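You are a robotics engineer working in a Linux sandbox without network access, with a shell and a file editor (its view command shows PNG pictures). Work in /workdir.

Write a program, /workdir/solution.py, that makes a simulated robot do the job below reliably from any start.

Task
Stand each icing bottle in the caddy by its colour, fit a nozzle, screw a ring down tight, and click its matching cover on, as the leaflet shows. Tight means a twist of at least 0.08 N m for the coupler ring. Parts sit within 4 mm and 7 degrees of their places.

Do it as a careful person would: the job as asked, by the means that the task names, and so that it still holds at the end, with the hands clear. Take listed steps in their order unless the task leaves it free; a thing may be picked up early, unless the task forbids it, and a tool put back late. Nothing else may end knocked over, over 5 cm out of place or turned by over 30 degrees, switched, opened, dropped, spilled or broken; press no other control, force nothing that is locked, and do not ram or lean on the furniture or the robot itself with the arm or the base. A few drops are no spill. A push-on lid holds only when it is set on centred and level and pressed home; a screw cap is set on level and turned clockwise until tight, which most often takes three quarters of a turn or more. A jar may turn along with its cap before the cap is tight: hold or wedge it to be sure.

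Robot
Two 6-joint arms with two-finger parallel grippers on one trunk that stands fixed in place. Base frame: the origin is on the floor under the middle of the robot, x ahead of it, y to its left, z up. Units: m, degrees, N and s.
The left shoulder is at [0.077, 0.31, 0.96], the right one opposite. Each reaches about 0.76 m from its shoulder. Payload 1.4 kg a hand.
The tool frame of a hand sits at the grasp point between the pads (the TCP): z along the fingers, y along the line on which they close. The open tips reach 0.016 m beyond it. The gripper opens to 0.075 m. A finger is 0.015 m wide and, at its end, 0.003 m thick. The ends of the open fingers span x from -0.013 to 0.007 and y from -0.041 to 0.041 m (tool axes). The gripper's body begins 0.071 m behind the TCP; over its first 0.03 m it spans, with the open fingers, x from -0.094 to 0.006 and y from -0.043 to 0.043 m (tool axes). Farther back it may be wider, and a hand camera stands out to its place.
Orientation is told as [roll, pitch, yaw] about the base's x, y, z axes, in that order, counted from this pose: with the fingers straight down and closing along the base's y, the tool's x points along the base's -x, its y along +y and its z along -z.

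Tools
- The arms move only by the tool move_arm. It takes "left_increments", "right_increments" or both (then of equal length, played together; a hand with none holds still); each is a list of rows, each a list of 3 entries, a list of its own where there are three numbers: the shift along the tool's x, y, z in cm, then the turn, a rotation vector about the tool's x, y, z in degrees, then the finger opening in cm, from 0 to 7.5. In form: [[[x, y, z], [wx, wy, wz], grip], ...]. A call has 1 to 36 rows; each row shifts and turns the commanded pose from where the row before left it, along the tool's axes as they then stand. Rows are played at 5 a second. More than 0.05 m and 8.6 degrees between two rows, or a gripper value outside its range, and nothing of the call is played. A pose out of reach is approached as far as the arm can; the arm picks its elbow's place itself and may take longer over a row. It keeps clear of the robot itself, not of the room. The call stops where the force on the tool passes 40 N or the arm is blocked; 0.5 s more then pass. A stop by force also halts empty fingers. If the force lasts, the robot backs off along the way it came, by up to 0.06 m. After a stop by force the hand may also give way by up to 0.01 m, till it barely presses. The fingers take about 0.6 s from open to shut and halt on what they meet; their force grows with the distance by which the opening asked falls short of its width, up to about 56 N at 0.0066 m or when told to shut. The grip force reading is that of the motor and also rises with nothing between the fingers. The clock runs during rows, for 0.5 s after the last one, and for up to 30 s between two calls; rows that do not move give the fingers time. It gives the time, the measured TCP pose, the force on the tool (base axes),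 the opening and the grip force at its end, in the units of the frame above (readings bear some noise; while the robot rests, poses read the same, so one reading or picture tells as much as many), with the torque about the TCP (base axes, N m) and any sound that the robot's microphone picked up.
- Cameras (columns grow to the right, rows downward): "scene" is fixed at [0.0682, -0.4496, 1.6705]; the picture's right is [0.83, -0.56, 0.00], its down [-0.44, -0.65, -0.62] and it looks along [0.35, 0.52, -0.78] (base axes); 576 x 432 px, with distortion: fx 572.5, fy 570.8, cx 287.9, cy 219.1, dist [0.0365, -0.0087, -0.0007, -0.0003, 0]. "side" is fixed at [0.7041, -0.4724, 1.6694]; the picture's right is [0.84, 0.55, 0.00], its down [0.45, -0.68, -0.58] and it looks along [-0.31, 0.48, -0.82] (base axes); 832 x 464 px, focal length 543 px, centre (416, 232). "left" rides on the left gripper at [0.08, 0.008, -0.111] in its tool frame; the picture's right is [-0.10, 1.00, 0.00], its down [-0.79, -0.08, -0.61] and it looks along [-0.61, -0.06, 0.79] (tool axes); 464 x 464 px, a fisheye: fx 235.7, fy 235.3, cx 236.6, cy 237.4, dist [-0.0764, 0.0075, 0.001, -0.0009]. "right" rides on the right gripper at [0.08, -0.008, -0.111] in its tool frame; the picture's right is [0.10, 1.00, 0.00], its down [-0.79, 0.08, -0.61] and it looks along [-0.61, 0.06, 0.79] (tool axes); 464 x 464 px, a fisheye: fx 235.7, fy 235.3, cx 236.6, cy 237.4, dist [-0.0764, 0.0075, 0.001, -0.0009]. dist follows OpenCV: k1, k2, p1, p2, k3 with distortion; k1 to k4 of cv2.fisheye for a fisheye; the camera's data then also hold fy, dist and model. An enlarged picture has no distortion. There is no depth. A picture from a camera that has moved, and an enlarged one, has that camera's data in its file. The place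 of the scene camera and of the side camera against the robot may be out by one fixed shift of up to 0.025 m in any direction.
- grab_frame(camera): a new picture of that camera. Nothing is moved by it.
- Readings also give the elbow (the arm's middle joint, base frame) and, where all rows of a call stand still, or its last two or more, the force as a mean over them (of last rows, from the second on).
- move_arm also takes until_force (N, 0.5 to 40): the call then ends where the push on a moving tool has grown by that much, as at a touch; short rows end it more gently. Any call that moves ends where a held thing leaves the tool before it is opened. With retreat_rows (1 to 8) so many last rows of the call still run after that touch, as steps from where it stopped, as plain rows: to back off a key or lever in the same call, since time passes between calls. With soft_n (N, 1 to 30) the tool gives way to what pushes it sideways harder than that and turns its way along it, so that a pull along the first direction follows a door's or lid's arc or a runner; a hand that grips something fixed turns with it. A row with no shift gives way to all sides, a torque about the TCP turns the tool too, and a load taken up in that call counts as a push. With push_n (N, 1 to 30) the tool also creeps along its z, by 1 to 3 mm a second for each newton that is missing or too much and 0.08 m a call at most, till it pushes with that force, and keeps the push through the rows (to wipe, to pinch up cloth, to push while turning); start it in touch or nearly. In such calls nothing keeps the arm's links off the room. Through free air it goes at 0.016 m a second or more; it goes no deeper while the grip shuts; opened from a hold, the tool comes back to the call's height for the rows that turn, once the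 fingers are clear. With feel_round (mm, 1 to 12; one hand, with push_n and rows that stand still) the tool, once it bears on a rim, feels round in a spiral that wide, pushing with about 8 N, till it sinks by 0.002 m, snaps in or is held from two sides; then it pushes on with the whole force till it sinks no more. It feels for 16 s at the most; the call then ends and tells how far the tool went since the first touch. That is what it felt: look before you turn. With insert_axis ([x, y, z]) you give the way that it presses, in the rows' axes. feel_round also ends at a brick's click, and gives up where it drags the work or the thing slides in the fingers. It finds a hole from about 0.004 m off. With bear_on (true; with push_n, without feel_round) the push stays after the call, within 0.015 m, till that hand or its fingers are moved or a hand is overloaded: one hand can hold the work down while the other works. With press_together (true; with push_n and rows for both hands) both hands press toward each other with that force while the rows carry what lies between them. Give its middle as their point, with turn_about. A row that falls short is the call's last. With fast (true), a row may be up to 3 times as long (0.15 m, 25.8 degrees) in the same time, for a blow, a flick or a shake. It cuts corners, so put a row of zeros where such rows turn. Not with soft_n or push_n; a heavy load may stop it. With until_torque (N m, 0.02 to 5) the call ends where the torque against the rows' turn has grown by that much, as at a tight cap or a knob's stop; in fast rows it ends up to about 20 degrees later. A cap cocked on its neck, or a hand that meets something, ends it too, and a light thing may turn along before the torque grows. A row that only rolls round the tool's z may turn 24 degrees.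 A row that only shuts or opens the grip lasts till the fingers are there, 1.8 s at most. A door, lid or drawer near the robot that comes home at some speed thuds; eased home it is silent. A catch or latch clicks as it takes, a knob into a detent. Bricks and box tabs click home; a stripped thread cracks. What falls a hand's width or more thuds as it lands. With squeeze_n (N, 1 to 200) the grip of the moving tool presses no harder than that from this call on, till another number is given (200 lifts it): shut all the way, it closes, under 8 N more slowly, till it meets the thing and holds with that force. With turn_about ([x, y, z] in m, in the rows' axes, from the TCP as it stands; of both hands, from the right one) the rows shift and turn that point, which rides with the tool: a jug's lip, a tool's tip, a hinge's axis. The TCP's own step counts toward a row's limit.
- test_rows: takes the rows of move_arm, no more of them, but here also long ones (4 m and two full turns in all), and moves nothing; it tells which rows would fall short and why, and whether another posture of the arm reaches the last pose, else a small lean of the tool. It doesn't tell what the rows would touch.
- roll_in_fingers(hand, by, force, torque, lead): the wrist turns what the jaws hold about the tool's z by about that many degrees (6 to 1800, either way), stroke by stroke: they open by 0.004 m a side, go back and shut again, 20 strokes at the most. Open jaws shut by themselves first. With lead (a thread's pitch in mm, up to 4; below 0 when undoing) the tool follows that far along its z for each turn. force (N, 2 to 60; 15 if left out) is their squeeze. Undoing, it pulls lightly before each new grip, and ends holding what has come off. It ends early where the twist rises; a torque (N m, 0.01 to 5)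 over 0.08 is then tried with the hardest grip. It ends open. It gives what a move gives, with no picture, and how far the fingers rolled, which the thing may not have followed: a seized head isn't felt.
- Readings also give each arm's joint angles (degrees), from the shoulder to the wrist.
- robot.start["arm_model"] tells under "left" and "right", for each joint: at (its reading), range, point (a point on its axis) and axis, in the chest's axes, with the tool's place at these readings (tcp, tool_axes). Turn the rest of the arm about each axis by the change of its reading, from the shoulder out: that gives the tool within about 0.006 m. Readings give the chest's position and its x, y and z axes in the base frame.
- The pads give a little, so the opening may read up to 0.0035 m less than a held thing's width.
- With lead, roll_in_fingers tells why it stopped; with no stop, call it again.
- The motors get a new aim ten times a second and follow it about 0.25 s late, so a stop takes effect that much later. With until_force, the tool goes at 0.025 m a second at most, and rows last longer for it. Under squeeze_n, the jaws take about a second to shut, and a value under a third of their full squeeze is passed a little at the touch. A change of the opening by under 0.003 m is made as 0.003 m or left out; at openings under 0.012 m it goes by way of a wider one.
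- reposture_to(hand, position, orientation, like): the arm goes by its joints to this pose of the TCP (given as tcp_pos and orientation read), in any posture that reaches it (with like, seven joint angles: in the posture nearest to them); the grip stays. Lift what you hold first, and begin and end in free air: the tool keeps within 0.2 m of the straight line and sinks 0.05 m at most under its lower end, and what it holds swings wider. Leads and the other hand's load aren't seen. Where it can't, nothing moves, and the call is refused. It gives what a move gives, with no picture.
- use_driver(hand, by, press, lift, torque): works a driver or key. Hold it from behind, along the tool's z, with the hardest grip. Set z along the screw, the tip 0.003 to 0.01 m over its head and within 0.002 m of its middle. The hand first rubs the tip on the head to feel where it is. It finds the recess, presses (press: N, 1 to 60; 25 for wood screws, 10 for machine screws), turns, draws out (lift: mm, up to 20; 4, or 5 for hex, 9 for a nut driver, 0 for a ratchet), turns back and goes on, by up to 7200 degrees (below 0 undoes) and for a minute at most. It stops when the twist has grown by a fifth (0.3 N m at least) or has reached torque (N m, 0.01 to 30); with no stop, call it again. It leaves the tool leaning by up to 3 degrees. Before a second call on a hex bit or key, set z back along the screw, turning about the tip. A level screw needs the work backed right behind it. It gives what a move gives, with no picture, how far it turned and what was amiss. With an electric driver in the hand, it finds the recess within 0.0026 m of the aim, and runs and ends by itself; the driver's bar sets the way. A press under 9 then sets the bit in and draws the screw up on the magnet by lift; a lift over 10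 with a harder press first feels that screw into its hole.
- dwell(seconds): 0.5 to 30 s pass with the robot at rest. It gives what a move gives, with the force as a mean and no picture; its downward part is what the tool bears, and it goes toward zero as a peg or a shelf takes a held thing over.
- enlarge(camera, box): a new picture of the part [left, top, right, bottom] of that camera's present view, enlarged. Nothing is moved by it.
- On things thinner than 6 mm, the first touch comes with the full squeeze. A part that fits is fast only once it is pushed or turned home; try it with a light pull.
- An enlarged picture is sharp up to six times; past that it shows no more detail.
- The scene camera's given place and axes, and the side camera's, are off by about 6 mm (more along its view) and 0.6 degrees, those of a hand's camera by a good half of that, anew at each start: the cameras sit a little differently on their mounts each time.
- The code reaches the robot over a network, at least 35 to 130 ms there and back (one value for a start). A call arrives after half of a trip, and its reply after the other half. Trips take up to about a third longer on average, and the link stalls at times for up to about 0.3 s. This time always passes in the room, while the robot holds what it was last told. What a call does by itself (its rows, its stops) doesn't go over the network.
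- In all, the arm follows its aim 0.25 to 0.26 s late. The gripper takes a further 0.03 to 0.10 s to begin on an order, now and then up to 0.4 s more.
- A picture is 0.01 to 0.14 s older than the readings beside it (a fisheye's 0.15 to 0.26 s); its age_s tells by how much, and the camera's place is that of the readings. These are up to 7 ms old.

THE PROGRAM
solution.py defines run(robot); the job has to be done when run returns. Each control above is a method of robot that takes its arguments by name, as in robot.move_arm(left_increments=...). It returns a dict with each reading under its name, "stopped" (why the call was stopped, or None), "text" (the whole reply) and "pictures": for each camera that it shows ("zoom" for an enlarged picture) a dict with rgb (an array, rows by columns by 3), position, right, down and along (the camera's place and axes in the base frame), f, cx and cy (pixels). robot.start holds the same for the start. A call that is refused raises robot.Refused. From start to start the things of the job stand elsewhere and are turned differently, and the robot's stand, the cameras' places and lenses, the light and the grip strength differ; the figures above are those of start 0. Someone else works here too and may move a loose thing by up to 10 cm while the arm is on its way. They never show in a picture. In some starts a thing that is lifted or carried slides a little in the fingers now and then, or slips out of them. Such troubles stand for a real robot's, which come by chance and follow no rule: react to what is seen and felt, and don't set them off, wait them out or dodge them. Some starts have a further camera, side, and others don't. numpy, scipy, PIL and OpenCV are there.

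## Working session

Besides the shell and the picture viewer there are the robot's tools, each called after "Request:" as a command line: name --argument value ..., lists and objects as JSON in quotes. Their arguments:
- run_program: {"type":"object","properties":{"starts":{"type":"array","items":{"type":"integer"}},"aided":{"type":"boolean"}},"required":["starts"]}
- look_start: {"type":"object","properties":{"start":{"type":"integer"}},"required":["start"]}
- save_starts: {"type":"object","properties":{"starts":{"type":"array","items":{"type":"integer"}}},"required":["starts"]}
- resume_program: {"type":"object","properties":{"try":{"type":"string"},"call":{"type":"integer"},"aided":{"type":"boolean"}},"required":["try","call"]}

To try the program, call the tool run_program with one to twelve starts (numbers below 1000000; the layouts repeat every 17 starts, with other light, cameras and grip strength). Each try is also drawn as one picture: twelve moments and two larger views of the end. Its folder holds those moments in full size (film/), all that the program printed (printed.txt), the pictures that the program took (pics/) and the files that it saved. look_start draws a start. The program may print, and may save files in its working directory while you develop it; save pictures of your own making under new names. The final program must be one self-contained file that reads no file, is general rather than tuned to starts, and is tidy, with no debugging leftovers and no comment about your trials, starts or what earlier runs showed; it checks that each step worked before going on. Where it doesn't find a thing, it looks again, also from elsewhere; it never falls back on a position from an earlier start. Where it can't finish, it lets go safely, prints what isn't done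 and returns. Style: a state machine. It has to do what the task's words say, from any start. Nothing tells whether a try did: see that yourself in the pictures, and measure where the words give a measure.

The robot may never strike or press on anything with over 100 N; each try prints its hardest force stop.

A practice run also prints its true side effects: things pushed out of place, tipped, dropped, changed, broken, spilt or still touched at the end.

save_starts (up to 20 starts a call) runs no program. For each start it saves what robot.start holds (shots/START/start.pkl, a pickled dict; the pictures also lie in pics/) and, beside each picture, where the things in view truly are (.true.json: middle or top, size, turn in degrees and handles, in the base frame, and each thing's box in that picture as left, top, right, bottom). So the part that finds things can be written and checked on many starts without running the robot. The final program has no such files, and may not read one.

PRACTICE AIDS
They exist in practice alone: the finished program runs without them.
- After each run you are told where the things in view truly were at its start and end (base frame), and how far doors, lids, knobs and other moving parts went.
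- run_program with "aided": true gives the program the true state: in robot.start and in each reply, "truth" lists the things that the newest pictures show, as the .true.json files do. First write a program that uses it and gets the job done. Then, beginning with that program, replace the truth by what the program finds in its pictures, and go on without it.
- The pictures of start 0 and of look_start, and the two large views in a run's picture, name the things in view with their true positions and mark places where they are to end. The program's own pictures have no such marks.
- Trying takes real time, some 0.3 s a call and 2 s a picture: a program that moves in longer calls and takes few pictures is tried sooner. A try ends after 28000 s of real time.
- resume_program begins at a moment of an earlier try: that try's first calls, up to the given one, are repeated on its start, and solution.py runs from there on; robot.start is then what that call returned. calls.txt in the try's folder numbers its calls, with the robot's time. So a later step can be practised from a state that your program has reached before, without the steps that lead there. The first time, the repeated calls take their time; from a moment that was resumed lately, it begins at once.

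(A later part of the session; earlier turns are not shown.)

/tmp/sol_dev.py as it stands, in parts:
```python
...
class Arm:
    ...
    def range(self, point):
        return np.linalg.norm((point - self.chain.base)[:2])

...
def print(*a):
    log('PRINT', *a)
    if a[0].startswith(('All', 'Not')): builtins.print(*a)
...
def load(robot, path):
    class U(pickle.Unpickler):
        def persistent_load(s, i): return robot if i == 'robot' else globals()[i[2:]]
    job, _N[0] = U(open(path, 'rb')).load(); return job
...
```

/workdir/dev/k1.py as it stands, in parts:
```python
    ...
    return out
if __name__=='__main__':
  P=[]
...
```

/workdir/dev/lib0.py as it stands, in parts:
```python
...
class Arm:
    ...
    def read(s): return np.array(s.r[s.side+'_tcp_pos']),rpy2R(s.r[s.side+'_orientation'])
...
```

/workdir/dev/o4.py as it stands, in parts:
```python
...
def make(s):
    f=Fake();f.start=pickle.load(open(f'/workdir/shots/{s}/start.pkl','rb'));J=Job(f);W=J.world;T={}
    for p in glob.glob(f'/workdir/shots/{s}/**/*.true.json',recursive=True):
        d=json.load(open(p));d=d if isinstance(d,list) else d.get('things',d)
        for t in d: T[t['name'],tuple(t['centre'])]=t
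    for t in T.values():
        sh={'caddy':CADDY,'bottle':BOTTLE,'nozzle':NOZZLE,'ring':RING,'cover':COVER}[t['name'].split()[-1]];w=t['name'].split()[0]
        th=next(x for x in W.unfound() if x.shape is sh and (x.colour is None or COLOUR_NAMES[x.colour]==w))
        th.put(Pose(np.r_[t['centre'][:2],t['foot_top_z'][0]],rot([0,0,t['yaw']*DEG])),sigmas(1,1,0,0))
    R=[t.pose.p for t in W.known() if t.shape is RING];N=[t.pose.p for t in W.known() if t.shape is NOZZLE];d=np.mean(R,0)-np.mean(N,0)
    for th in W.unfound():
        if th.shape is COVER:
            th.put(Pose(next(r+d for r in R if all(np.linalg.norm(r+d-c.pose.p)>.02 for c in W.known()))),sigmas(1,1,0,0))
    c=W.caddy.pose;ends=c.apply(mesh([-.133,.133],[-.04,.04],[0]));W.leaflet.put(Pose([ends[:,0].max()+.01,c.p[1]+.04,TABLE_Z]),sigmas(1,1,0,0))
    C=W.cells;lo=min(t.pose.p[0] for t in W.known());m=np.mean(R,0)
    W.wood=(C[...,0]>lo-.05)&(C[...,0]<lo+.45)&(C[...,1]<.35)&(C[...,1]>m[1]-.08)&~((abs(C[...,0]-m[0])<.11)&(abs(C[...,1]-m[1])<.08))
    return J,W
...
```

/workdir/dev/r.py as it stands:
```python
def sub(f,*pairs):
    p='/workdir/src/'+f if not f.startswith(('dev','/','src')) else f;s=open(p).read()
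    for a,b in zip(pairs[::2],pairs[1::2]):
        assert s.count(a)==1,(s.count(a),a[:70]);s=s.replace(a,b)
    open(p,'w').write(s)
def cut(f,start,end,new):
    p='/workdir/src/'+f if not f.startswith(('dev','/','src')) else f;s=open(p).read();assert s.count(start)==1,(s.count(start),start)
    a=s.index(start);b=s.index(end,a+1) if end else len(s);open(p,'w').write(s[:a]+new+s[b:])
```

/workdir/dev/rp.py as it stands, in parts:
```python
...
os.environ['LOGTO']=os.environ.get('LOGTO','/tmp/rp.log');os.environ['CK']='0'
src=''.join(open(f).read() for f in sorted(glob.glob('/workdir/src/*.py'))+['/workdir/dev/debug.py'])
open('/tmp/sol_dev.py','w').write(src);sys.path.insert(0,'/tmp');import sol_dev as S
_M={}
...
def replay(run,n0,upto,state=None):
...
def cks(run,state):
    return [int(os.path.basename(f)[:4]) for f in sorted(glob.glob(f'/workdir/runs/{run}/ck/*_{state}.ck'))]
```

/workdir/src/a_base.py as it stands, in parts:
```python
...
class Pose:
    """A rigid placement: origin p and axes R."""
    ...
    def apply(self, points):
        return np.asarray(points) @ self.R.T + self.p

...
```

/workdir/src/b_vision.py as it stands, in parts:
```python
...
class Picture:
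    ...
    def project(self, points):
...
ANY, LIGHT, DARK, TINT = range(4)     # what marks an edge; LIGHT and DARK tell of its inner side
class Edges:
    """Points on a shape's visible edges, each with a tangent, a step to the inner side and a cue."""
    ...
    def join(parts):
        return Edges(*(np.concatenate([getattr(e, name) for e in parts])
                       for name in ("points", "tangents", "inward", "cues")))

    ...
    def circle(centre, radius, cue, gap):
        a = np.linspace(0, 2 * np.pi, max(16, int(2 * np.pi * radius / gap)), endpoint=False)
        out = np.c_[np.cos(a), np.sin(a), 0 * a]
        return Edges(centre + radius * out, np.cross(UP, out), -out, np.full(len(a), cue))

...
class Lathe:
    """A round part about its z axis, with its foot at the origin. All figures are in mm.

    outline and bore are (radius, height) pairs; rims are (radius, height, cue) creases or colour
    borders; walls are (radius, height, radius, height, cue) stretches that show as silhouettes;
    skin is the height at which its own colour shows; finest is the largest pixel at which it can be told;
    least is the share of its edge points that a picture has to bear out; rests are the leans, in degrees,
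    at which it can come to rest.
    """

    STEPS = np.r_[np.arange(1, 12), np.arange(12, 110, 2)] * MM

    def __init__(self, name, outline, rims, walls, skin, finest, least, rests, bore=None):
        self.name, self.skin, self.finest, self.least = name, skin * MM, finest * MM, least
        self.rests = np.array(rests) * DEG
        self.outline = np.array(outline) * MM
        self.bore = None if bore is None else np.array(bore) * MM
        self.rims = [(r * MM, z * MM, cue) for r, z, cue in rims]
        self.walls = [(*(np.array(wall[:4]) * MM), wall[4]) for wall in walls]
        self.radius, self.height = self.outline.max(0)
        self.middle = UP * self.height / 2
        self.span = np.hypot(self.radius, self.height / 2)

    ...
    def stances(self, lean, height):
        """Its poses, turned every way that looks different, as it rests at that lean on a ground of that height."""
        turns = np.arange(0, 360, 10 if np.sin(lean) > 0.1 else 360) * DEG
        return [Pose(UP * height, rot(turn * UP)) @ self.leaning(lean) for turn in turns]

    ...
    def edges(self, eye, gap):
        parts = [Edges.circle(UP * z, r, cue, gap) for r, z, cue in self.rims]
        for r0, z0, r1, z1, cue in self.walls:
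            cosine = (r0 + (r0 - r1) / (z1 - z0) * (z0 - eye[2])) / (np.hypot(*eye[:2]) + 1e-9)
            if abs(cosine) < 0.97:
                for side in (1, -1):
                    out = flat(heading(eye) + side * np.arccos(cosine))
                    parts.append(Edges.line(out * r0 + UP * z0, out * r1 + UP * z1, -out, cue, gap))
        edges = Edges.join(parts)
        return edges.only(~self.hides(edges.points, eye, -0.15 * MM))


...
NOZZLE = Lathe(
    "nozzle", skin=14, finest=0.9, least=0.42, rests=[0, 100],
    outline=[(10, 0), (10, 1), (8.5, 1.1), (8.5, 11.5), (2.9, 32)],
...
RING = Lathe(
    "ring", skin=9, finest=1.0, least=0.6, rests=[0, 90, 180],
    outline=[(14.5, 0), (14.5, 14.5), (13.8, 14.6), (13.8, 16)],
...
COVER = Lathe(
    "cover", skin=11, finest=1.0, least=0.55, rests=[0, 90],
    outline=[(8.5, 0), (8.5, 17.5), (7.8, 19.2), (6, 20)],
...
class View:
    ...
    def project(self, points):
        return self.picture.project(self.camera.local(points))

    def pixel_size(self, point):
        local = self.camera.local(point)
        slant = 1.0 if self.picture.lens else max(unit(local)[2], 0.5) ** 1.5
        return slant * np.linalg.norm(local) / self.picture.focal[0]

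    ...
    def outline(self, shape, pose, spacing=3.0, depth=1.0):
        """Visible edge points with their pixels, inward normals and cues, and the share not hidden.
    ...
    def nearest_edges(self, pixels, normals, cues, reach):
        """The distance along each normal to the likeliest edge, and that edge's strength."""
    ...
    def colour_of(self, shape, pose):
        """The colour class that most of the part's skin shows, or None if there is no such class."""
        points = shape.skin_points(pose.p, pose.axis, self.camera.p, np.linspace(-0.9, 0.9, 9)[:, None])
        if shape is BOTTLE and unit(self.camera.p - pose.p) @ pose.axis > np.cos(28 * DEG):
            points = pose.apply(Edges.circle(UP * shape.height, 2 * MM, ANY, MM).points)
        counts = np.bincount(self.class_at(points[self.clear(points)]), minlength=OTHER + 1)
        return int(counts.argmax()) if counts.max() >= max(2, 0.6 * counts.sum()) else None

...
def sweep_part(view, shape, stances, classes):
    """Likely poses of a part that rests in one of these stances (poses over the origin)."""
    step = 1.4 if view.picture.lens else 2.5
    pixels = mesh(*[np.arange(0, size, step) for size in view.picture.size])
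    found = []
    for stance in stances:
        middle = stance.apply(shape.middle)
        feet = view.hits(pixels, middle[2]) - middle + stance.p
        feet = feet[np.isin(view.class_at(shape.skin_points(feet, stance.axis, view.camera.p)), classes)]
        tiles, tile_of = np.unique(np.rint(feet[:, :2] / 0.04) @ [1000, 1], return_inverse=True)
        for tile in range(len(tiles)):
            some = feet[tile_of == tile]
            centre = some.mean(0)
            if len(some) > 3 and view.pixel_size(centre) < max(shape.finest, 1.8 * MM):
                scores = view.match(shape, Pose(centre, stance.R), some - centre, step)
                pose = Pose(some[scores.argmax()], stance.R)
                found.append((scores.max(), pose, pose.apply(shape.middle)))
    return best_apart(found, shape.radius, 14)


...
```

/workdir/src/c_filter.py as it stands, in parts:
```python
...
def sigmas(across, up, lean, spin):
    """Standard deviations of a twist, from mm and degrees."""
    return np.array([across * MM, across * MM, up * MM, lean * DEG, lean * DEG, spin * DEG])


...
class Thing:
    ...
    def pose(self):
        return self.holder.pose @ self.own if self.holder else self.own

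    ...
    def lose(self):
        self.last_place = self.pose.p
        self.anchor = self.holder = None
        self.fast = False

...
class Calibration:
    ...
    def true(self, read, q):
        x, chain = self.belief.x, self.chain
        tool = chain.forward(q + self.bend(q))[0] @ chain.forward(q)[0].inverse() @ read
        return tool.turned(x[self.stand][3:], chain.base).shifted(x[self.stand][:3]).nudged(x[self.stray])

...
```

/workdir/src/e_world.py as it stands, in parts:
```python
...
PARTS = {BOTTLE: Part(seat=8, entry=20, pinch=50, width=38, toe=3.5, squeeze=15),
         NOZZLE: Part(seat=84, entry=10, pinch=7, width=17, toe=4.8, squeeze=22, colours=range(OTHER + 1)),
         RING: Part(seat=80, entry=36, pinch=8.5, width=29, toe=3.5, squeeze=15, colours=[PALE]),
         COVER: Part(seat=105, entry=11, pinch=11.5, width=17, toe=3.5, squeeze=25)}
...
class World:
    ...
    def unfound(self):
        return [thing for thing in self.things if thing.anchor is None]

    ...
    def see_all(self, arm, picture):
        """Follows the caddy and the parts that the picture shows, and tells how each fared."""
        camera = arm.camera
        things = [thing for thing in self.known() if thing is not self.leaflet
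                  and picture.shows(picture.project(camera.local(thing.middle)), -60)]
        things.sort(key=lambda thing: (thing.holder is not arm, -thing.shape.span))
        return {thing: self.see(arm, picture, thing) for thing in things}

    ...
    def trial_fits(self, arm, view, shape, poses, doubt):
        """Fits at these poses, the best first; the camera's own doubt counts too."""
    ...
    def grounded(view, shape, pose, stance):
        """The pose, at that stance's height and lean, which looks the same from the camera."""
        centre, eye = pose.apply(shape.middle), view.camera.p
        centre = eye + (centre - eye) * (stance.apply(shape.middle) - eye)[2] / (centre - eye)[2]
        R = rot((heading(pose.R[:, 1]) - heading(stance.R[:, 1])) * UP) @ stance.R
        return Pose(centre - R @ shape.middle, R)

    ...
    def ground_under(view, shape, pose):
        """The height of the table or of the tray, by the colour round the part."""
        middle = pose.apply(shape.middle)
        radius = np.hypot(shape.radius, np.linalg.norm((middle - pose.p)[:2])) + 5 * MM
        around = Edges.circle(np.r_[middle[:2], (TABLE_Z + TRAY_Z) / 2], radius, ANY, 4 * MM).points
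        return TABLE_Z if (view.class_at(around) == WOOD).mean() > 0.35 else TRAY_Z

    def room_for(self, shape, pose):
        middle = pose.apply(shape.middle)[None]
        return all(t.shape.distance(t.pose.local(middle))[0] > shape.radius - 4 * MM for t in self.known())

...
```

View /workdir/view/m.png

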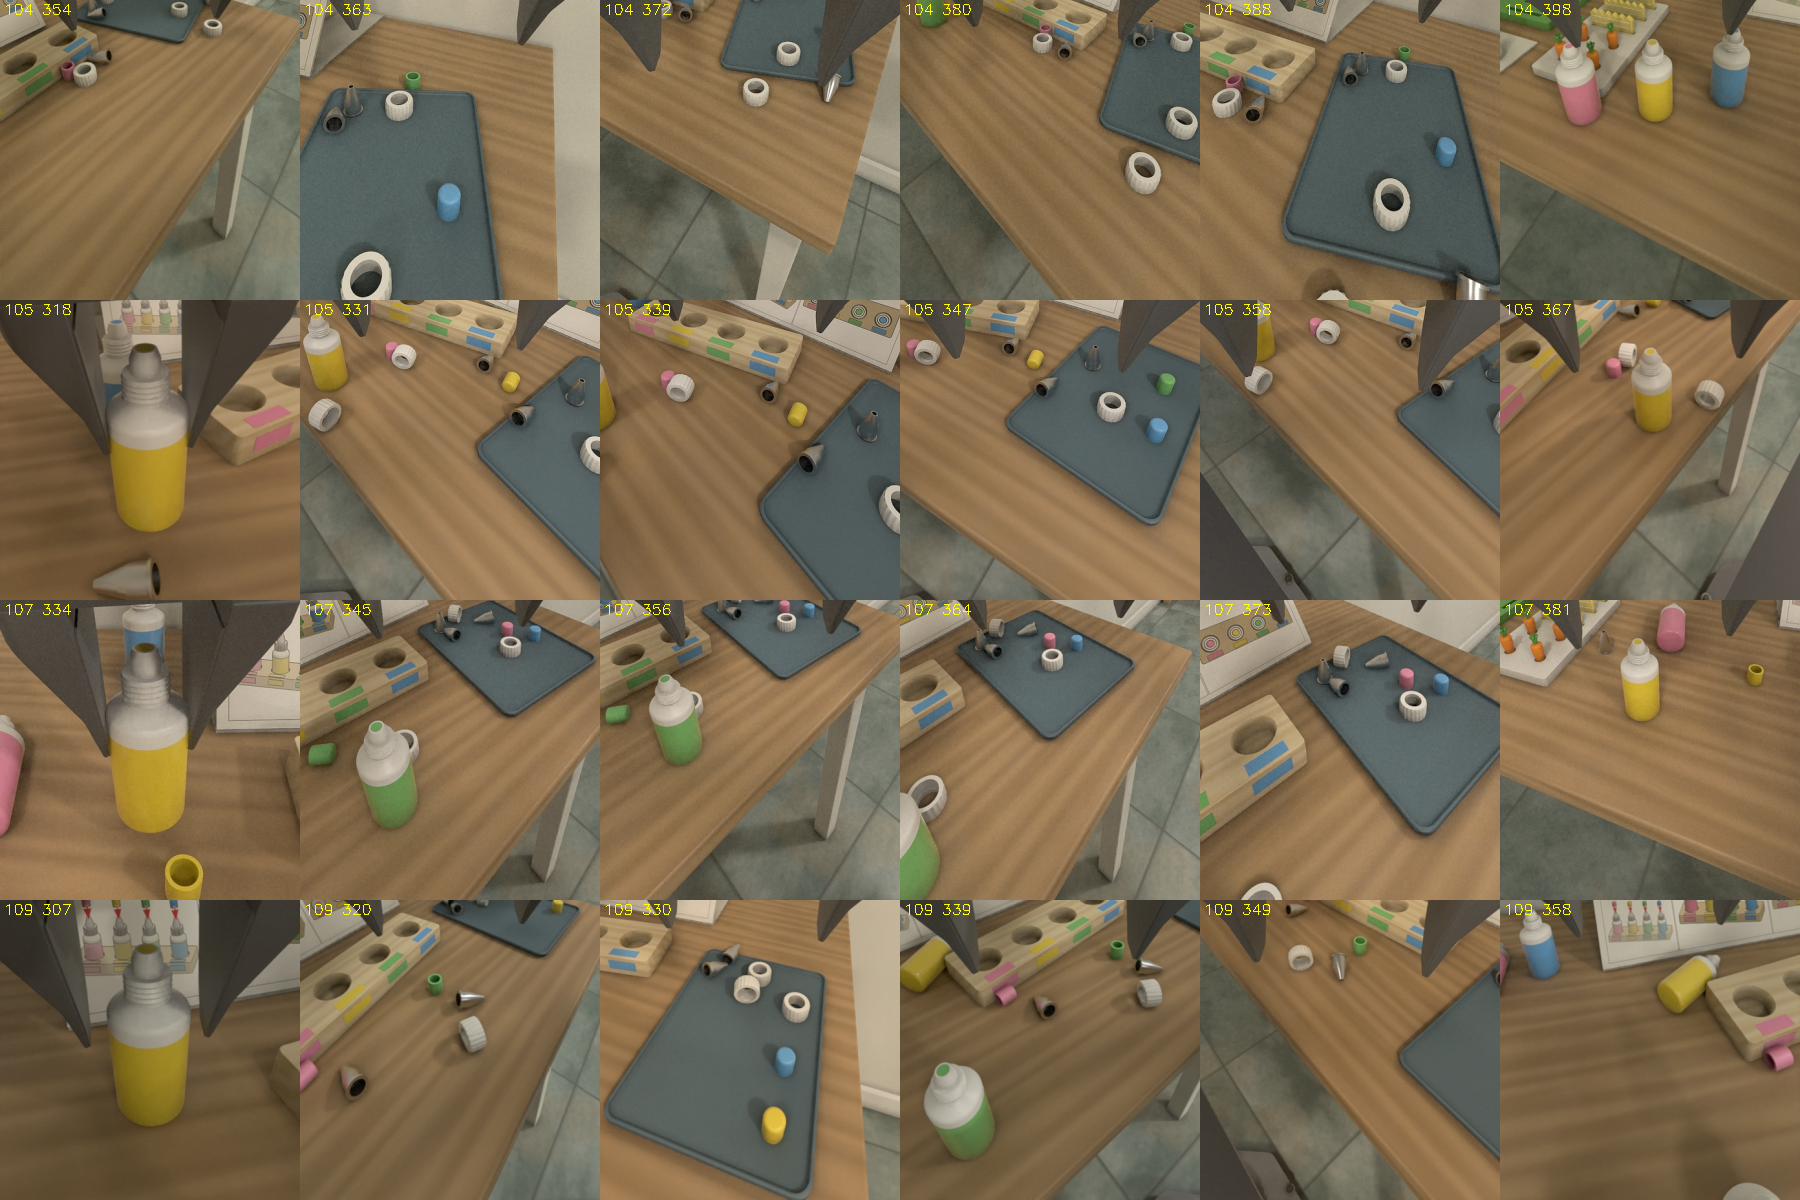

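```bash
cd /workdir && cat > /tmp/e2.py <<'E'
import sys; sys.path.insert(0,'/workdir/dev')
from r import *
sub('b_vision.py',
'''rests are the leans, in degrees,
    at which it can come to rest.''','''rests are the leans, in degrees,
    at which it can come to rest; hollow is the radius of the opening that it shows from below.''',
'least, rests, bore=None):','least, rests, hollow=0, bore=None):',
'''        self.rests = np.array(rests) * DEG
''','''        self.rests, self.hollow = np.array(rests) * DEG, hollow * MM
''',
'''        for r0, z0, r1, z1, cue in self.walls:''','''        if self.hollow and eye[2] < 0:
            parts.append(Edges.circle(np.zeros(3), self.hollow, DARK, gap))
        for r0, z0, r1, z1, cue in self.walls:''',
'rests=[0, 100],','rests=[0, 105], hollow=7.7,','rests=[0, 90, 180],','rests=[0, 90, 180], hollow=12,',
'least=0.55, rests=[0, 90],','least=0.55, rests=[0, 90, 180], hollow=6.3,')
E
python3 /tmp/e2.py; cat > dev/fz.py <<'E'
# fallen finder offline: fz.py run...  -> per true part, the best quality of each stance in each zoom
from rp import *
import time
DEG,MM=S.DEG,S.MM
def truth_of(run,n):
    import rp
    f=run+'/pics/'+rp._M[run][n]
    t=f[:-5]+'.true.json'
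    return json.load(open(t)) if os.path.exists(t) else None
def pictures(r):
    run=glob.glob(f'/workdir/runs/{r}')[0];n0=cks(r,'dropped')[0]
    for n,job,arm,pic in replay(r,n0,10000):
        yield run,n,job,arm,pic
if __name__=='__main__':
  for r in sys.argv[1:]:
    for run,n,job,arm,pic in pictures(r):
        print(n,pic.lens,truth_of(run,n) and truth_of(run,n)[:2] if n%50==0 else '')
E
ls runs/030_start104/pics | tail -8; python3 - <<'E'
import json,glob
f=sorted(glob.glob('/workdir/runs/030_start104/pics/*.json'))[-3:]
for x in f: print(x,open(x).read()[:600])
E
```

```text
392_left.json
392_left.png
393_zoom.json
393_zoom.png
397_left.json
397_left.png
398_zoom.json
398_zoom.png
/workdir/runs/030_start104/pics/393_zoom.json {"position": [0.185, 0.4237, 1.0059], "right": [-0.5189, 0.8522, 0.0675], "down": [0.4502, 0.2052, 0.869], "along": [0.7268, 0.4813, -0.4901], "f": 434.4, "cx": 218.0, "cy": 452.7, "age_s": 0.255}
/workdir/runs/030_start104/pics/397_left.json {"position": [0.2057, 0.3937, 1.0025], "right": [-0.3571, 0.9317, 0.0665], "down": [0.4764, 0.1204, 0.871], "along": [0.8035, 0.3427, -0.4868], "f": 235.7, "cx": 236.6, "cy": 237.4, "fy": 235.3, "dist": [-0.0764, 0.0075, 0.001, -0.0009], "model": "fisheye", "age_s": 0.254}
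/workdir/runs/030_start104/pics/398_zoom.json {"position": [0.2057, 0.3937, 1.0025], "right": [-0.3571, 0.9317, 0.0665], "down": [0.4764, 0.1204, 0.871], "along": [0.8035, 0.3427, -0.4868], "f": 436.1, "cx": 214.8, "cy": 450.8, "age_s": 0.244}
```

```bash
cd /workdir && cat > dev/fz.py <<'E'
# fallen finder offline: fz.py run...  -> per true part, the best quality of each stance in each zoom
from rp import *
import time
DEG,MM=S.DEG,S.MM
T={104:dict(bottle=[(.371,.553,.787),(.405,.481,.787)],nozzle=[(.448,-.24,.75),(.494,-.007,.747),(.589,-.074,.751)],ring=[(.48,.027,.748),(.404,-.168,.748),(.625,-.128,.752)],cover=[(.499,.039,.75),(.477,.238,.749),(.667,-.126,.75)]),
105:dict(bottle=[(.376,.423,.759),(.301,.054,.787)],nozzle=[(.412,-.148,.751),(.456,-.069,.747),(.345,.272,.747)],ring=[(.38,.01,.754),(.265,.003,.755),(.619,-.196,.748)],cover=[(.38,.035,.75),(.442,-.112,.749),(.479,-.266,.754)]),
107:dict(bottle=[(.549,.483,.759),(.405,.472,.787)],nozzle=[(.521,-.116,.751),(.482,.56,.756),(.529,-.049,.752),(.554,-.049,.76)],ring=[(.418,.26,.748),(.413,.108,.748),(.56,-.085,.759)],cover=[(.472,-.116,.754),(.485,.359,.75),(.459,.169,.749)]),
109:dict(bottle=[(.602,.446,.759),(.522,.191,.759)],nozzle=[(.383,.122,.747),(.348,-.016,.747),(.489,-.166,.751),(.522,-.178,.754)],ring=[(.318,.025,.755),(.458,-.272,.752),(.46,-.215,.759)],cover=[(.417,.148,.749),(.393,-.004,.75)])}
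def pictures(s):
    r=f'030_start{s}';n0=cks(r,'dropped')[0]
    for n,job,arm,pic in replay(r,n0,1000):
        for sh in S.PARTS:
            pass
        yield n,job,arm,pic
def finds(w,arm,pic,shape):
    wanted=[t for t in w.unfound() if t.shape is shape]
    if not wanted: return []
    view=w.view(arm,pic);out=[]
    colours=S.PARTS[shape].colours or [t.colour for t in wanted]
    for lean in shape.rests:
        poses=S.sweep_part(view,shape,shape.stances(lean,.742),colours)
        for f in w.trial_fits(arm,view,shape,poses,S.sigmas(2,2,.5,5*np.sin(lean))):
            f.lean=lean;f.n=len(view.outline(shape,f.pose)[0]);f.colour=view.colour_of(shape,f.pose);f.view=view;f.shape=shape
            f.mid=w.grounded(view,shape,f.pose,shape.stances(lean,w.ground_under(view,shape,f.pose))[0]).apply(shape.middle)
            f.px=view.pixel_size(f.mid)
            if f.px<shape.finest and (S.PARTS[shape].colours or f.colour in colours) and w.room_for(shape,S.Pose(f.mid-shape.middle)): out.append(f)
    return out
def tile(pic,f,text,size=150):
    v=f.view;c=v.project(f.pose.apply(f.shape.middle));h=1.5*f.shape.span/v.pixel_size(f.mid);k=size/2/h
    M=np.array([[-k,0,size/2+c[0]*k],[0,-k,size/2+c[1]*k]])
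    t=(255*(cv2.warpAffine(pic.rgb[...,::-1].copy(),M,(size,size),flags=cv2.INTER_CUBIC)/255.)**.7).astype(np.uint8)
    for u in v.outline(f.shape,f.pose,3)[1]:
        x,y=np.round(M@np.r_[u,1]).astype(int)
        if 0<=x<size and 0<=y<size: t[y,x]=(0,0,255)
    cv2.putText(t,text,(2,10),0,.36,(0,255,255));return t
if __name__=='__main__':
  res=[]
  for s in map(int,sys.argv[1:]):
    for n,job,arm,pic in pictures(s):
        w=job.world;w.see_all(arm,pic)
        for shape in S.PARTS:
            if pic.lens and shape is not S.BOTTLE: continue
            t=time.time();F=finds(w,arm,pic,shape);t=time.time()-t
            for f in F:
                d=[np.linalg.norm((f.mid-p)[:2]) for p in T[s][shape.name]];k=int(np.argmin(d))
                res.append(dict(s=s,n=n,shape=shape.name,k=k if d[k]<max(.016,shape.span*.6) else -1,d=d[k],lean=round(f.lean/DEG),q=f.quality,np=f.n,sh=f.share,px=f.px,mid=f.mid,t=t,tile=tile(pic,f,f'{s}/{n} L{f.lean/DEG:.0f} q{f.quality:.2f}') if f.quality>shape.least-.1 else None))
    pickle.dump([r for r in res if r['s']==s],open(f'/tmp/fz{s}.pk','wb'))
E
cat > dev/fs.py <<'E'
import pickle,sys,numpy as np,cv2,collections
sys.path.insert(0,'/workdir/dev')
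res=sum((pickle.load(open(f'/tmp/fz{s}.pk','rb')) for s in (104,105,107,109)),[])
sh=sys.argv[1];R=[r for r in res if r['shape']==sh];print('time',np.percentile([r['t'] for r in R],[50,100]).round(1))
G=collections.defaultdict(lambda:collections.defaultdict(dict));tiles=[]
for r in R:
    if r['k']>=0:
        g=G[r['s'],r['k']][r['n']]
        if r['lean'] not in g or g[r['lean']]['q']<r['q']: g[r['lean']]=r
for key in sorted(G):
    print(key,' | '.join(' '.join(f"{l}:{int(r['q']*100)}" for l,r in sorted(g.items())) for n,g in sorted(G[key].items())[:7]))
    best=[max(g.values(),key=lambda r:r['q']) for g in G[key].values()]
    tiles+=[r['tile'] for r in best if r['tile'] is not None][:3]
F=sorted((r for r in R if r['k']<0),key=lambda r:-r['q'])[:12]
print('false',[(r['lean'],int(r['q']*100)) for r in F])
while len(tiles)%12: tiles.append(tiles[0]*0)
tiles+=[r['tile'] for r in F if r['tile'] is not None]
while len(tiles)%12: tiles.append(tiles[0]*0)
cv2.imwrite('/workdir/view/m.png',np.vstack([np.hstack(tiles[i:i+12]) for i in range(0,len(tiles),12)]))
E
cd dev && export OMP_NUM_THREADS=1 && (python3 fz.py 104 105 & sleep 3; python3 fz.py 107 109; wait) 2>&1 | tail; for s in bottle ring cover nozzle; do echo "# $s"; python3 fs.py $s; done
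```

```text
Still running in the background as job /tmp/bash_jobs.1000/a31418979005 (pid 11019).
```

```bash
cat /tmp/bash_jobs.1000/a31418979005/stdout /tmp/bash_jobs.1000/a31418979005/stderr | cut -c1-260
```

```text
# bottle
time [2.3 3.8]
(104, 0) 0:83 | 0:88 | 0:96 | 0:90
(104, 1) 0:95 | 0:95 | 0:97 | 0:95
(105, 1) 0:84 90:33 | 0:95 90:24 | 0:95 90:48 | 0:96 90:42 | 0:98 90:28 | 0:97 90:32 | 0:96 90:27
(107, 1) 0:95 | 0:99 90:40 | 0:93 | 0:95 | 0:95 | 0:92 | 0:96
(109, 1) 0:37 90:91 | 90:58 | 0:32 90:83 | 0:36 90:90 | 0:32 90:70 | 0:26 90:76 | 0:23 90:80
false [(90, 76), (90, 66), (90, 65), (90, 63), (90, 63), (90, 62), (90, 62), (90, 61), (90, 59), (90, 58), (90, 57), (90, 57)]
# ring
time [ 9.  17.6]
(105, 0) 0:38 90:74 180:36 | 0:38 90:92 180:38 | 0:40 90:94 180:39 | 0:47 90:92 180:34 | 0:38 90:92 180:33 | 0:42 90:50 180:29 | 0:36 90:90 180:29
(105, 1) 0:40 90:92 180:28 | 0:41 90:58 180:32 | 0:35 90:56 180:26 | 0:26 | 0:47 90:58 180:40 | 0:50 90:91 180:37
(105, 2) 90:54
(109, 0) 0:34 90:76 | 0:62 90:58 180:42 | 0:56 90:59 180:44 | 0:34 90:71 | 0:53 90:59 180:40
false [(90, 80), (90, 77), (90, 75), (90, 73), (90, 73), (90, 73), (90, 71), (90, 70), (90, 70), (90, 70), (90, 70), (90, 67)]
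# cover
time [1.8 3. ]
(104, 0) 0:79 90:50 180:77 | 0:84 90:64 180:71 | 0:75
(105, 0) 0:86 90:71 180:60 | 90:50 | 90:51 | 0:53 90:29 | 90:40 | 0:93 90:79 180:67 | 90:55
(107, 1) 0:86 90:75 180:93 | 0:66 90:57 180:89 | 0:79 90:66 180:90
(107, 2) 0:64 90:77 180:32 | 0:29 90:77 180:22 | 0:21 90:71 180:22
(109, 0) 0:34 90:66 180:20 | 0:19 90:65 180:28 | 0:25 90:50
(109, 1) 0:71 90:60 180:93 | 0:83 90:70 180:94 | 0:81 90:77 180:83 | 0:73 90:71 180:83 | 0:83 90:69 180:96
false [(90, 51), (90, 49), (90, 46), (90, 45), (0, 44), (90, 42), (90, 42), (90, 41), (0, 39), (0, 37), (180, 37), (90, 36)]
# nozzle
time [21.  24.3]
(104, 0) 105:51 | 0:36
(104, 1) 0:29
(104, 2) 0:34 105:71 | 0:32 105:72 | 0:31 105:78
(105, 0) 0:32 105:44 | 0:27 105:34 | 0:34 105:57 | 0:36 105:51 | 105:70
(105, 1) 0:31 105:69 | 0:33 105:69 | 0:30 105:69 | 0:39 105:69 | 0:38 105:53
(105, 2) 0:26 105:59
(107, 1) 0:53 | 0:55 | 0:53
(107, 2) 0:24 105:69 | 0:32 105:80
(109, 0) 0:31 105:62 | 0:24 105:63
(109, 1) 0:24 105:54 | 0:31 | 0:31 | 0:24 105:41 | 0:32
(109, 2) 105:51 | 105:61 | 105:55
(109, 3) 0:28 105:38 | 0:27 105:33
false [(105, 58), (105, 56), (105, 55), (105, 54), (105, 53), (105, 53), (105, 51), (105, 51), (105, 50), (105, 50), (105, 50), (105, 49)]
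```

View /workdir/view/m.png

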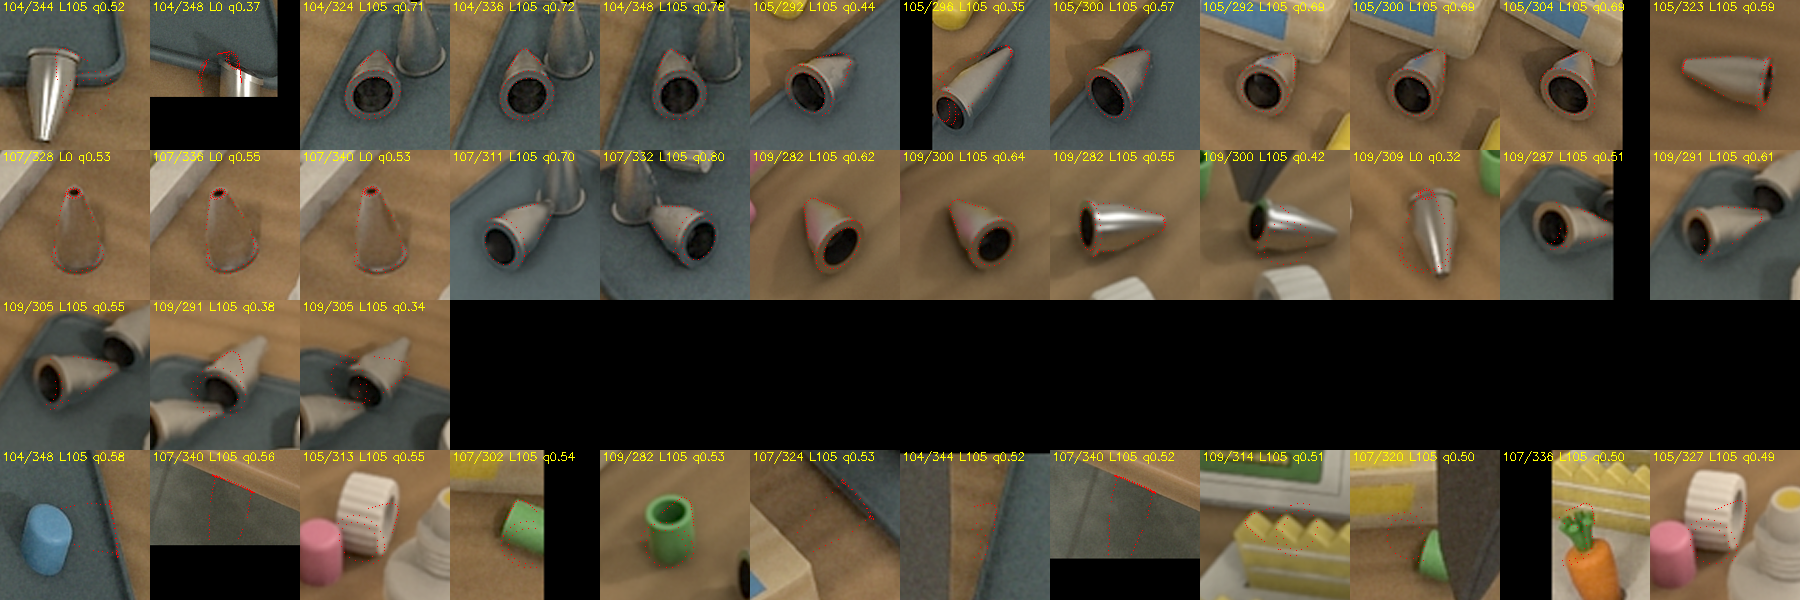

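```bash
cd /workdir && python3 - <<'E'
import re
s=open('dev/fz.py').read()
s=s.replace("def pictures(s):","""for s_,more in {104:dict(bottle=[(.405,.204,.787),(.453,.412,.787)],nozzle=[(.608,-.082,.76)],ring=[(.477,-.177,.752)],cover=[(.542,-.209,.754)]),
105:dict(bottle=[(.392,.382,.787),(.47,.249,.787)],nozzle=[(.473,-.179,.76)],ring=[(.416,-.222,.752)],cover=[(.41,-.271,.754)]),
107:dict(bottle=[(.38,.138,.787),(.694,.395,.787)],ring=[(.442,-.087,.752)],cover=[(.436,-.136,.754)]),
109:dict(bottle=[(.317,.238,.787),(.6,.379,.787)],ring=[(.494,-.222,.752)],cover=[(.341,-.269,.754),(.392,-.27,.754)])}.items():
    for k_,v_ in more.items(): T[s_][k_]+=v_
def pictures(s):""")
s=s.replace("""        w=job.world;w.see_all(arm,pic)
""","""        w=job.world
        for p in w.parts:
            if p.known: p.lose()
        w.see_all(arm,pic)
""")
s=s.replace("f.lean=lean;","""pts,px,nm,cu,_=view.outline(shape,f.pose);sc=1.0 if pic.lens else max(1.3,0.4*MM/view.pixel_size(f.pose.p))
            if len(pts)<12: continue
            ms,st=view.nearest_edges(px,nm,cu,1.5*sc);f.data=(px,nm,cu,(np.abs(ms)<.6*sc)&(st>.025),st)
            f.lean=lean;""")
s=s.replace("px=f.px,","px=f.px,data=f.data,")
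s=s.replace("if f.quality>shape.least-.1","if f.quality>shape.least-.12")
open('dev/fz.py','w').write(s)
E
cat > /tmp/e3.py <<'E'
import sys; sys.path.insert(0,'/workdir/dev')
from r import *
sub('b_vision.py','step = 1.4 if view.picture.lens else 2.5\n','step = 1.4 if view.picture.lens else 2.5 if len(stances) == 1 else 3.5\n',
'hollow=7.7','hollow=7.4')
E
python3 /tmp/e3.py
cd dev && export OMP_NUM_THREADS=1 && (python3 fz.py 104 105 & sleep 3; python3 fz.py 107 109; wait) 2>&1 | tail; for s in bottle ring cover nozzle; do echo "# $s"; python3 fs.py $s; cp ../view/m.png ../view/f_$s.png; done | cut -c1-200
```

```text
# bottle
time [2.7 5.2]
(104, 0) 0:82 | 0:88 | 0:96 | 0:91
(104, 1) 0:95 | 0:96 | 0:97 | 0:95
(104, 2) 0:89 | 0:72 | 0:96 | 0:79 90:57 | 90:73 | 90:76 | 90:51
(104, 3) 0:84 | 0:94 | 0:97
(105, 0) 0:36 90:70 | 0:27 90:78 | 0:19 90:88
(105, 1) 0:86 | 0:94 | 0:95 | 0:97 90:30 | 0:98 | 0:95 | 0:96
(105, 2) 0:63 90:53 | 0:77 | 0:79 90:26
(105, 3) 0:67 90:55 | 0:94 90:39 | 0:91 90:31
(107, 0) 90:83 | 0:45 90:77 | 0:49 90:93 | 0:47 90:80 | 0:43 90:93 | 0:50 90:70 | 0:51 90:84
(107, 1) 0:93 | 0:99 90:40 | 0:93 | 0:95 | 0:95 | 0:92 | 0:96
(107, 2) 0:76 | 0:78 | 0:90 | 0:68 90:48 | 0:77 | 0:92 | 0:80
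(107, 3) 0:77 90:54 | 0:74 90:60
(109, 0) 0:40 90:62 | 0:27 90:66 | 0:17 90:84 | 90:68
(109, 1) 0:37 90:91 | 90:55 | 0:29 90:83 | 0:25 90:90 | 0:27 90:72 | 0:29 90:76 | 0:21 90:70
(109, 2) 0:78 90:52 | 0:82 | 0:90 | 0:68 90:43 | 0:75
(109, 3) 0:86 90:57 | 0:91 | 0:95 | 0:92 90:55 | 0:94 90:42
false [(90, 85), (90, 82), (90, 72), (90, 71), (90, 69), (90, 69), (90, 68), (90, 65), (90, 65), (90, 64), (90, 63), (90, 61)]
# ring
time [ 6.8 11.9]
(104, 0) 0:90 90:47 180:51 | 0:89 90:54 180:38 | 90:45 | 0:94 90:43 180:52 | 0:97 90:39 180:44
(104, 1) 0:92 90:46 180:45 | 0:91 90:40 180:44 | 0:94 90:63 180:49
(104, 2) 0:95 90:57 180:47 | 0:90 90:30 180:51 | 0:97 180:63 | 0:92 90:61 180:52
(104, 3) 0:95 90:30 180:28 | 0:97 90:44 180:52 | 0:94 90:21 180:30 | 0:95 90:66 180:46 | 0:96 90:58 180:52 | 0:93 90:37 180:43
(105, 0) 0:38 90:74 180:35 | 0:38 90:92 180:40 | 0:37 90:94 180:39 | 0:48 90:92 180:33 | 0:38 90:92 180:33 | 0:43 90:67 180:29 | 0:36 90:90 180:28
(105, 1) 0:42 90:92 180:29 | 0:37 90:63 180:34 | 0:32 90:48 180:27 | 0:31 90:43 | 0:51 90:58 180:38 | 0:50 90:92 180:38
(105, 2) 90:48
(105, 3) 90:39 | 0:95 90:29 180:43 | 90:42 180:23 | 0:97 90:58 180:46
(107, 0) 0:56 90:54 180:65 | 0:59 90:51 180:63
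(107, 1) 0:32 180:28 | 0:27 | 0:30 90:49 180:26 | 0:41 180:51
(107, 2) 0:58 90:61 180:40 | 0:43 90:74 180:43
(107, 3) 0:89 90:65 180:59 | 0:96 90:25 180:46 | 90:51 | 0:93 90:52 180:49 | 0:91 90:44 180:44
(109, 0) 0:34 90:76 | 0:65 90:56 180:42 | 0:56 90:65 180:45 | 0:36 90:68 | 0:54 90:58 180:40
(109, 1) 0:96 90:64 180:47 | 0:95 90:58 180:44
(109, 2) 0:59 90:48 180:42 | 0:49 90:62 180:48
(109, 3) 0:84 90:44 180:43 | 0:86 90:35 180:39
false [(90, 95), (90, 91), (90, 87), (90, 81), (90, 81), (90, 81), (90, 79), (90, 79), (90, 77), (90, 76), (90, 76), (90, 76)]
# cover
time [1.4 3.3]
(104, 0) 0:55 90:41 180:67 | 90:60 180:67 | 90:47
(104, 2) 0:70 90:69 180:82 | 0:79 90:69 180:91 | 90:62 180:72 | 0:69 90:64 180:78
(104, 3) 0:78 90:45 180:61 | 0:79 90:43 180:60 | 0:81 90:81 180:64 | 0:79 90:45 180:65
(105, 0) 0:88 90:73 180:59 | 90:52 | 90:51 | 0:55 90:31 | 90:32 | 0:93 90:77 180:70 | 90:33
(105, 1) 0:50 90:75 180:31 | 0:25 90:77 | 0:40 90:78 180:40 | 0:39 90:75 180:31
(105, 2) 0:79 90:50 180:61 | 0:83 90:79 180:69
(105, 3) 0:80 90:28 180:59 | 0:85 90:70 180:62
(107, 0) 0:68 90:62 180:52 | 0:75 90:42 180:60 | 0:74 90:60 180:60 | 0:84 90:53 180:64
(107, 1) 0:88 90:72 180:91 | 0:75 90:58 180:88 | 0:81 90:61 180:92
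(107, 2) 0:62 90:77 180:43 | 0:29 90:77 180:21 | 0:23 90:68 180:26
(107, 3) 0:67 90:53 180:53 | 0:81 90:28 180:58 | 0:83 90:58 180:32 | 0:91 90:77 180:58
(109, 0) 0:31 180:23 | 0:19 90:64 180:26 | 0:25 90:50
(109, 1) 0:66 90:66 180:91 | 0:83 90:72 180:96 | 0:81 90:72 180:84 | 0:73 90:69 180:77 | 0:83 90:64 180:96
(109, 2) 0:67 90:32 180:52 | 0:71 90:24 180:55
(109, 3) 0:83 90:42 180:58 | 0:81 90:40 180:56
false [(90, 73), (90, 64), (90, 56), (90, 55), (0, 54), (90, 52), (90, 48), (90, 46), (90, 45), (0, 45), (90, 45), (90, 44)]
# nozzle
time [12.5 14.1]
(104, 0) 105:61 | 105:53 | 0:38
(104, 1) 0:29 105:82
(104, 2) 0:37 105:90 | 0:30 105:91 | 0:29 105:88
(104, 3) 0:79 | 0:76 | 0:60
(105, 0) 0:32 105:51 | 0:23 105:69 | 0:32 105:66 | 0:33 105:57 | 105:75
(105, 1) 0:35 105:83 | 0:38 105:89 | 0:30 105:81 | 0:33 105:78 | 0:38 105:53
(105, 2) 0:26 105:63
(105, 3) 0:73 | 0:79 | 0:81 | 0:72
(107, 0) 0:32 105:76 | 105:29
(107, 1) 0:54 | 0:56 | 0:57
(107, 2) 0:30 105:69 | 0:27 105:75
(107, 3) 0:64 105:47 | 0:62
(109, 0) 0:32 105:66 | 0:20 105:65
(109, 1) 0:22 105:52 | 0:27 | 0:29 | 0:26 105:48 | 0:33
(109, 2) 0:29 105:50 | 0:17 105:61 | 0:18 105:66
(109, 3) 0:20 105:48 | 0:26 105:32
false [(105, 72), (105, 65), (105, 59), (105, 58), (105, 57), (105, 56), (105, 55), (105, 54), (105, 52), (105, 52), (105, 51), (105, 51)]
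```

```bash
cd /workdir/dev && cat > fc.py <<'E'
import pickle,sys,numpy as np,cv2,collections
res=sum((pickle.load(open(f'/tmp/fz{s}.pk','rb')) for s in (104,105,107,109)),[])
ST={'bottle':{(105,0):90,(107,0):90,(109,0):90,(109,1):90},
'ring':{(105,0):90,(105,1):90,(107,0):180,(107,1):180,(107,2):90,(109,0):90,(109,2):90,(105,2):-1},
'cover':{(104,0):180,(104,1):90,(104,2):180,(105,1):90,(107,1):180,(107,2):90,(109,0):90,(109,1):180},
'nozzle':{k:105 for k in [(104,0),(104,1),(104,2),(105,0),(105,1),(105,2),(107,0),(107,2),(109,0),(109,1),(109,2),(109,3)]}}
least=dict(bottle=.6,ring=.6,cover=.55,nozzle=.42)
def sect(r,K=4):
    px,nm,cu,ag,st=r['data'];a=np.arctan2(nm[:,1],nm[:,0]);o=[]
    for d in np.arange(8)*np.pi/4:
        w=np.maximum(np.cos(a-d),0)**4;o.append((w*ag).sum()/(w.sum()+1))
    return min(o)
def spread(r):
    px,nm,cu,ag,st=r['data']
    c=lambda p:len(np.unique(np.rint(p/4)@[1000,1]))
    return c(px[ag])/c(px)
tiles=[]
for sh in least:
    R=[r for r in res if r['shape']==sh and r['lean'] and r['q']>least[sh]+.05]
    tr=[r for r in R if ST[sh].get((r['s'],r['k']))==r['lean'] and r['d']<.012]
    fa=[r for r in R if r['k']<0]
    f=lambda r:f"{r['q']*100:.0f}/{sect(r)*100:.0f}/{r['sh']*100:.0f}"
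    print(sh,'TRUE',' '.join(map(f,sorted(tr,key=sect))))
    fa.sort(key=lambda r:-sect(r));print(sh,'FALSE',len(fa),' '.join(map(f,fa[:12])))
    t=[r['tile'] for r in fa[:6]]+[r['tile'] for r in sorted(tr,key=sect)[:6]]
    tiles+=t+[t[0]*0]*(12-len(t))
cv2.imwrite('/workdir/view/m.png',np.vstack([np.hstack(tiles[i:i+12]) for i in range(0,len(tiles),12)]))
E
python3 fc.py
```

```text
bottle TRUE 90/0/58 83/0/60 71/0/91 70/0/100 70/0/90 69/0/100 91/4/81 67/10/100 71/32/100 76/37/89 77/41/100 79/44/100 72/44/88 80/45/100 83/48/67 84/59/100 85/61/100 89/74/100 94/78/100 94/82/100
bottle FALSE 8 71/44/65 72/27/100 66/16/100 70/0/91 70/0/100 69/0/100 82/0/57 85/0/51
ring TRUE 67/49/100 74/50/100 65/51/100 66/55/100 74/55/100 76/57/100 68/58/100 72/59/100 92/75/100 90/78/100 93/79/100 92/82/87 92/82/100 93/82/100 95/87/100
ring FALSE 40 76/33/89 95/29/71 74/20/100 82/20/82 76/18/100 81/13/52 72/13/99 74/11/100 81/10/81 67/10/100 66/9/100 68/9/100
cover TRUE 64/6/100 77/10/55 78/37/96 68/41/93 75/41/100 75/46/100 68/46/100 67/47/100 79/48/100 77/49/85 77/52/98 78/52/100 75/52/100 74/53/84 80/55/100 85/58/100 91/61/100 92/63/100 92/65/100 88/66/100 96/75/100 88/77/100 96/79/100 91/80/100 91/81/100
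cover FALSE 2 65/1/52 73/0/63
nozzle TRUE 62/0/54 75/0/56 69/0/100 65/0/100 51/0/100 66/1/100 79/8/100 57/11/100 51/13/100 48/13/100 53/15/100 51/23/67 49/25/68 66/25/100 61/26/100 53/28/100 67/37/100 53/37/100 84/43/100 63/44/100 70/45/96 75/46/100 76/51/100 88/58/100 82/59/100 82/61/100 90/75/100 91/78/100 90/80/100
nozzle FALSE 28 48/27/100 48/27/100 54/26/100 48/25/100 48/24/100 47/23/94 51/20/81 51/19/100 53/19/58 47/18/100 51/16/56 47/16/100
```

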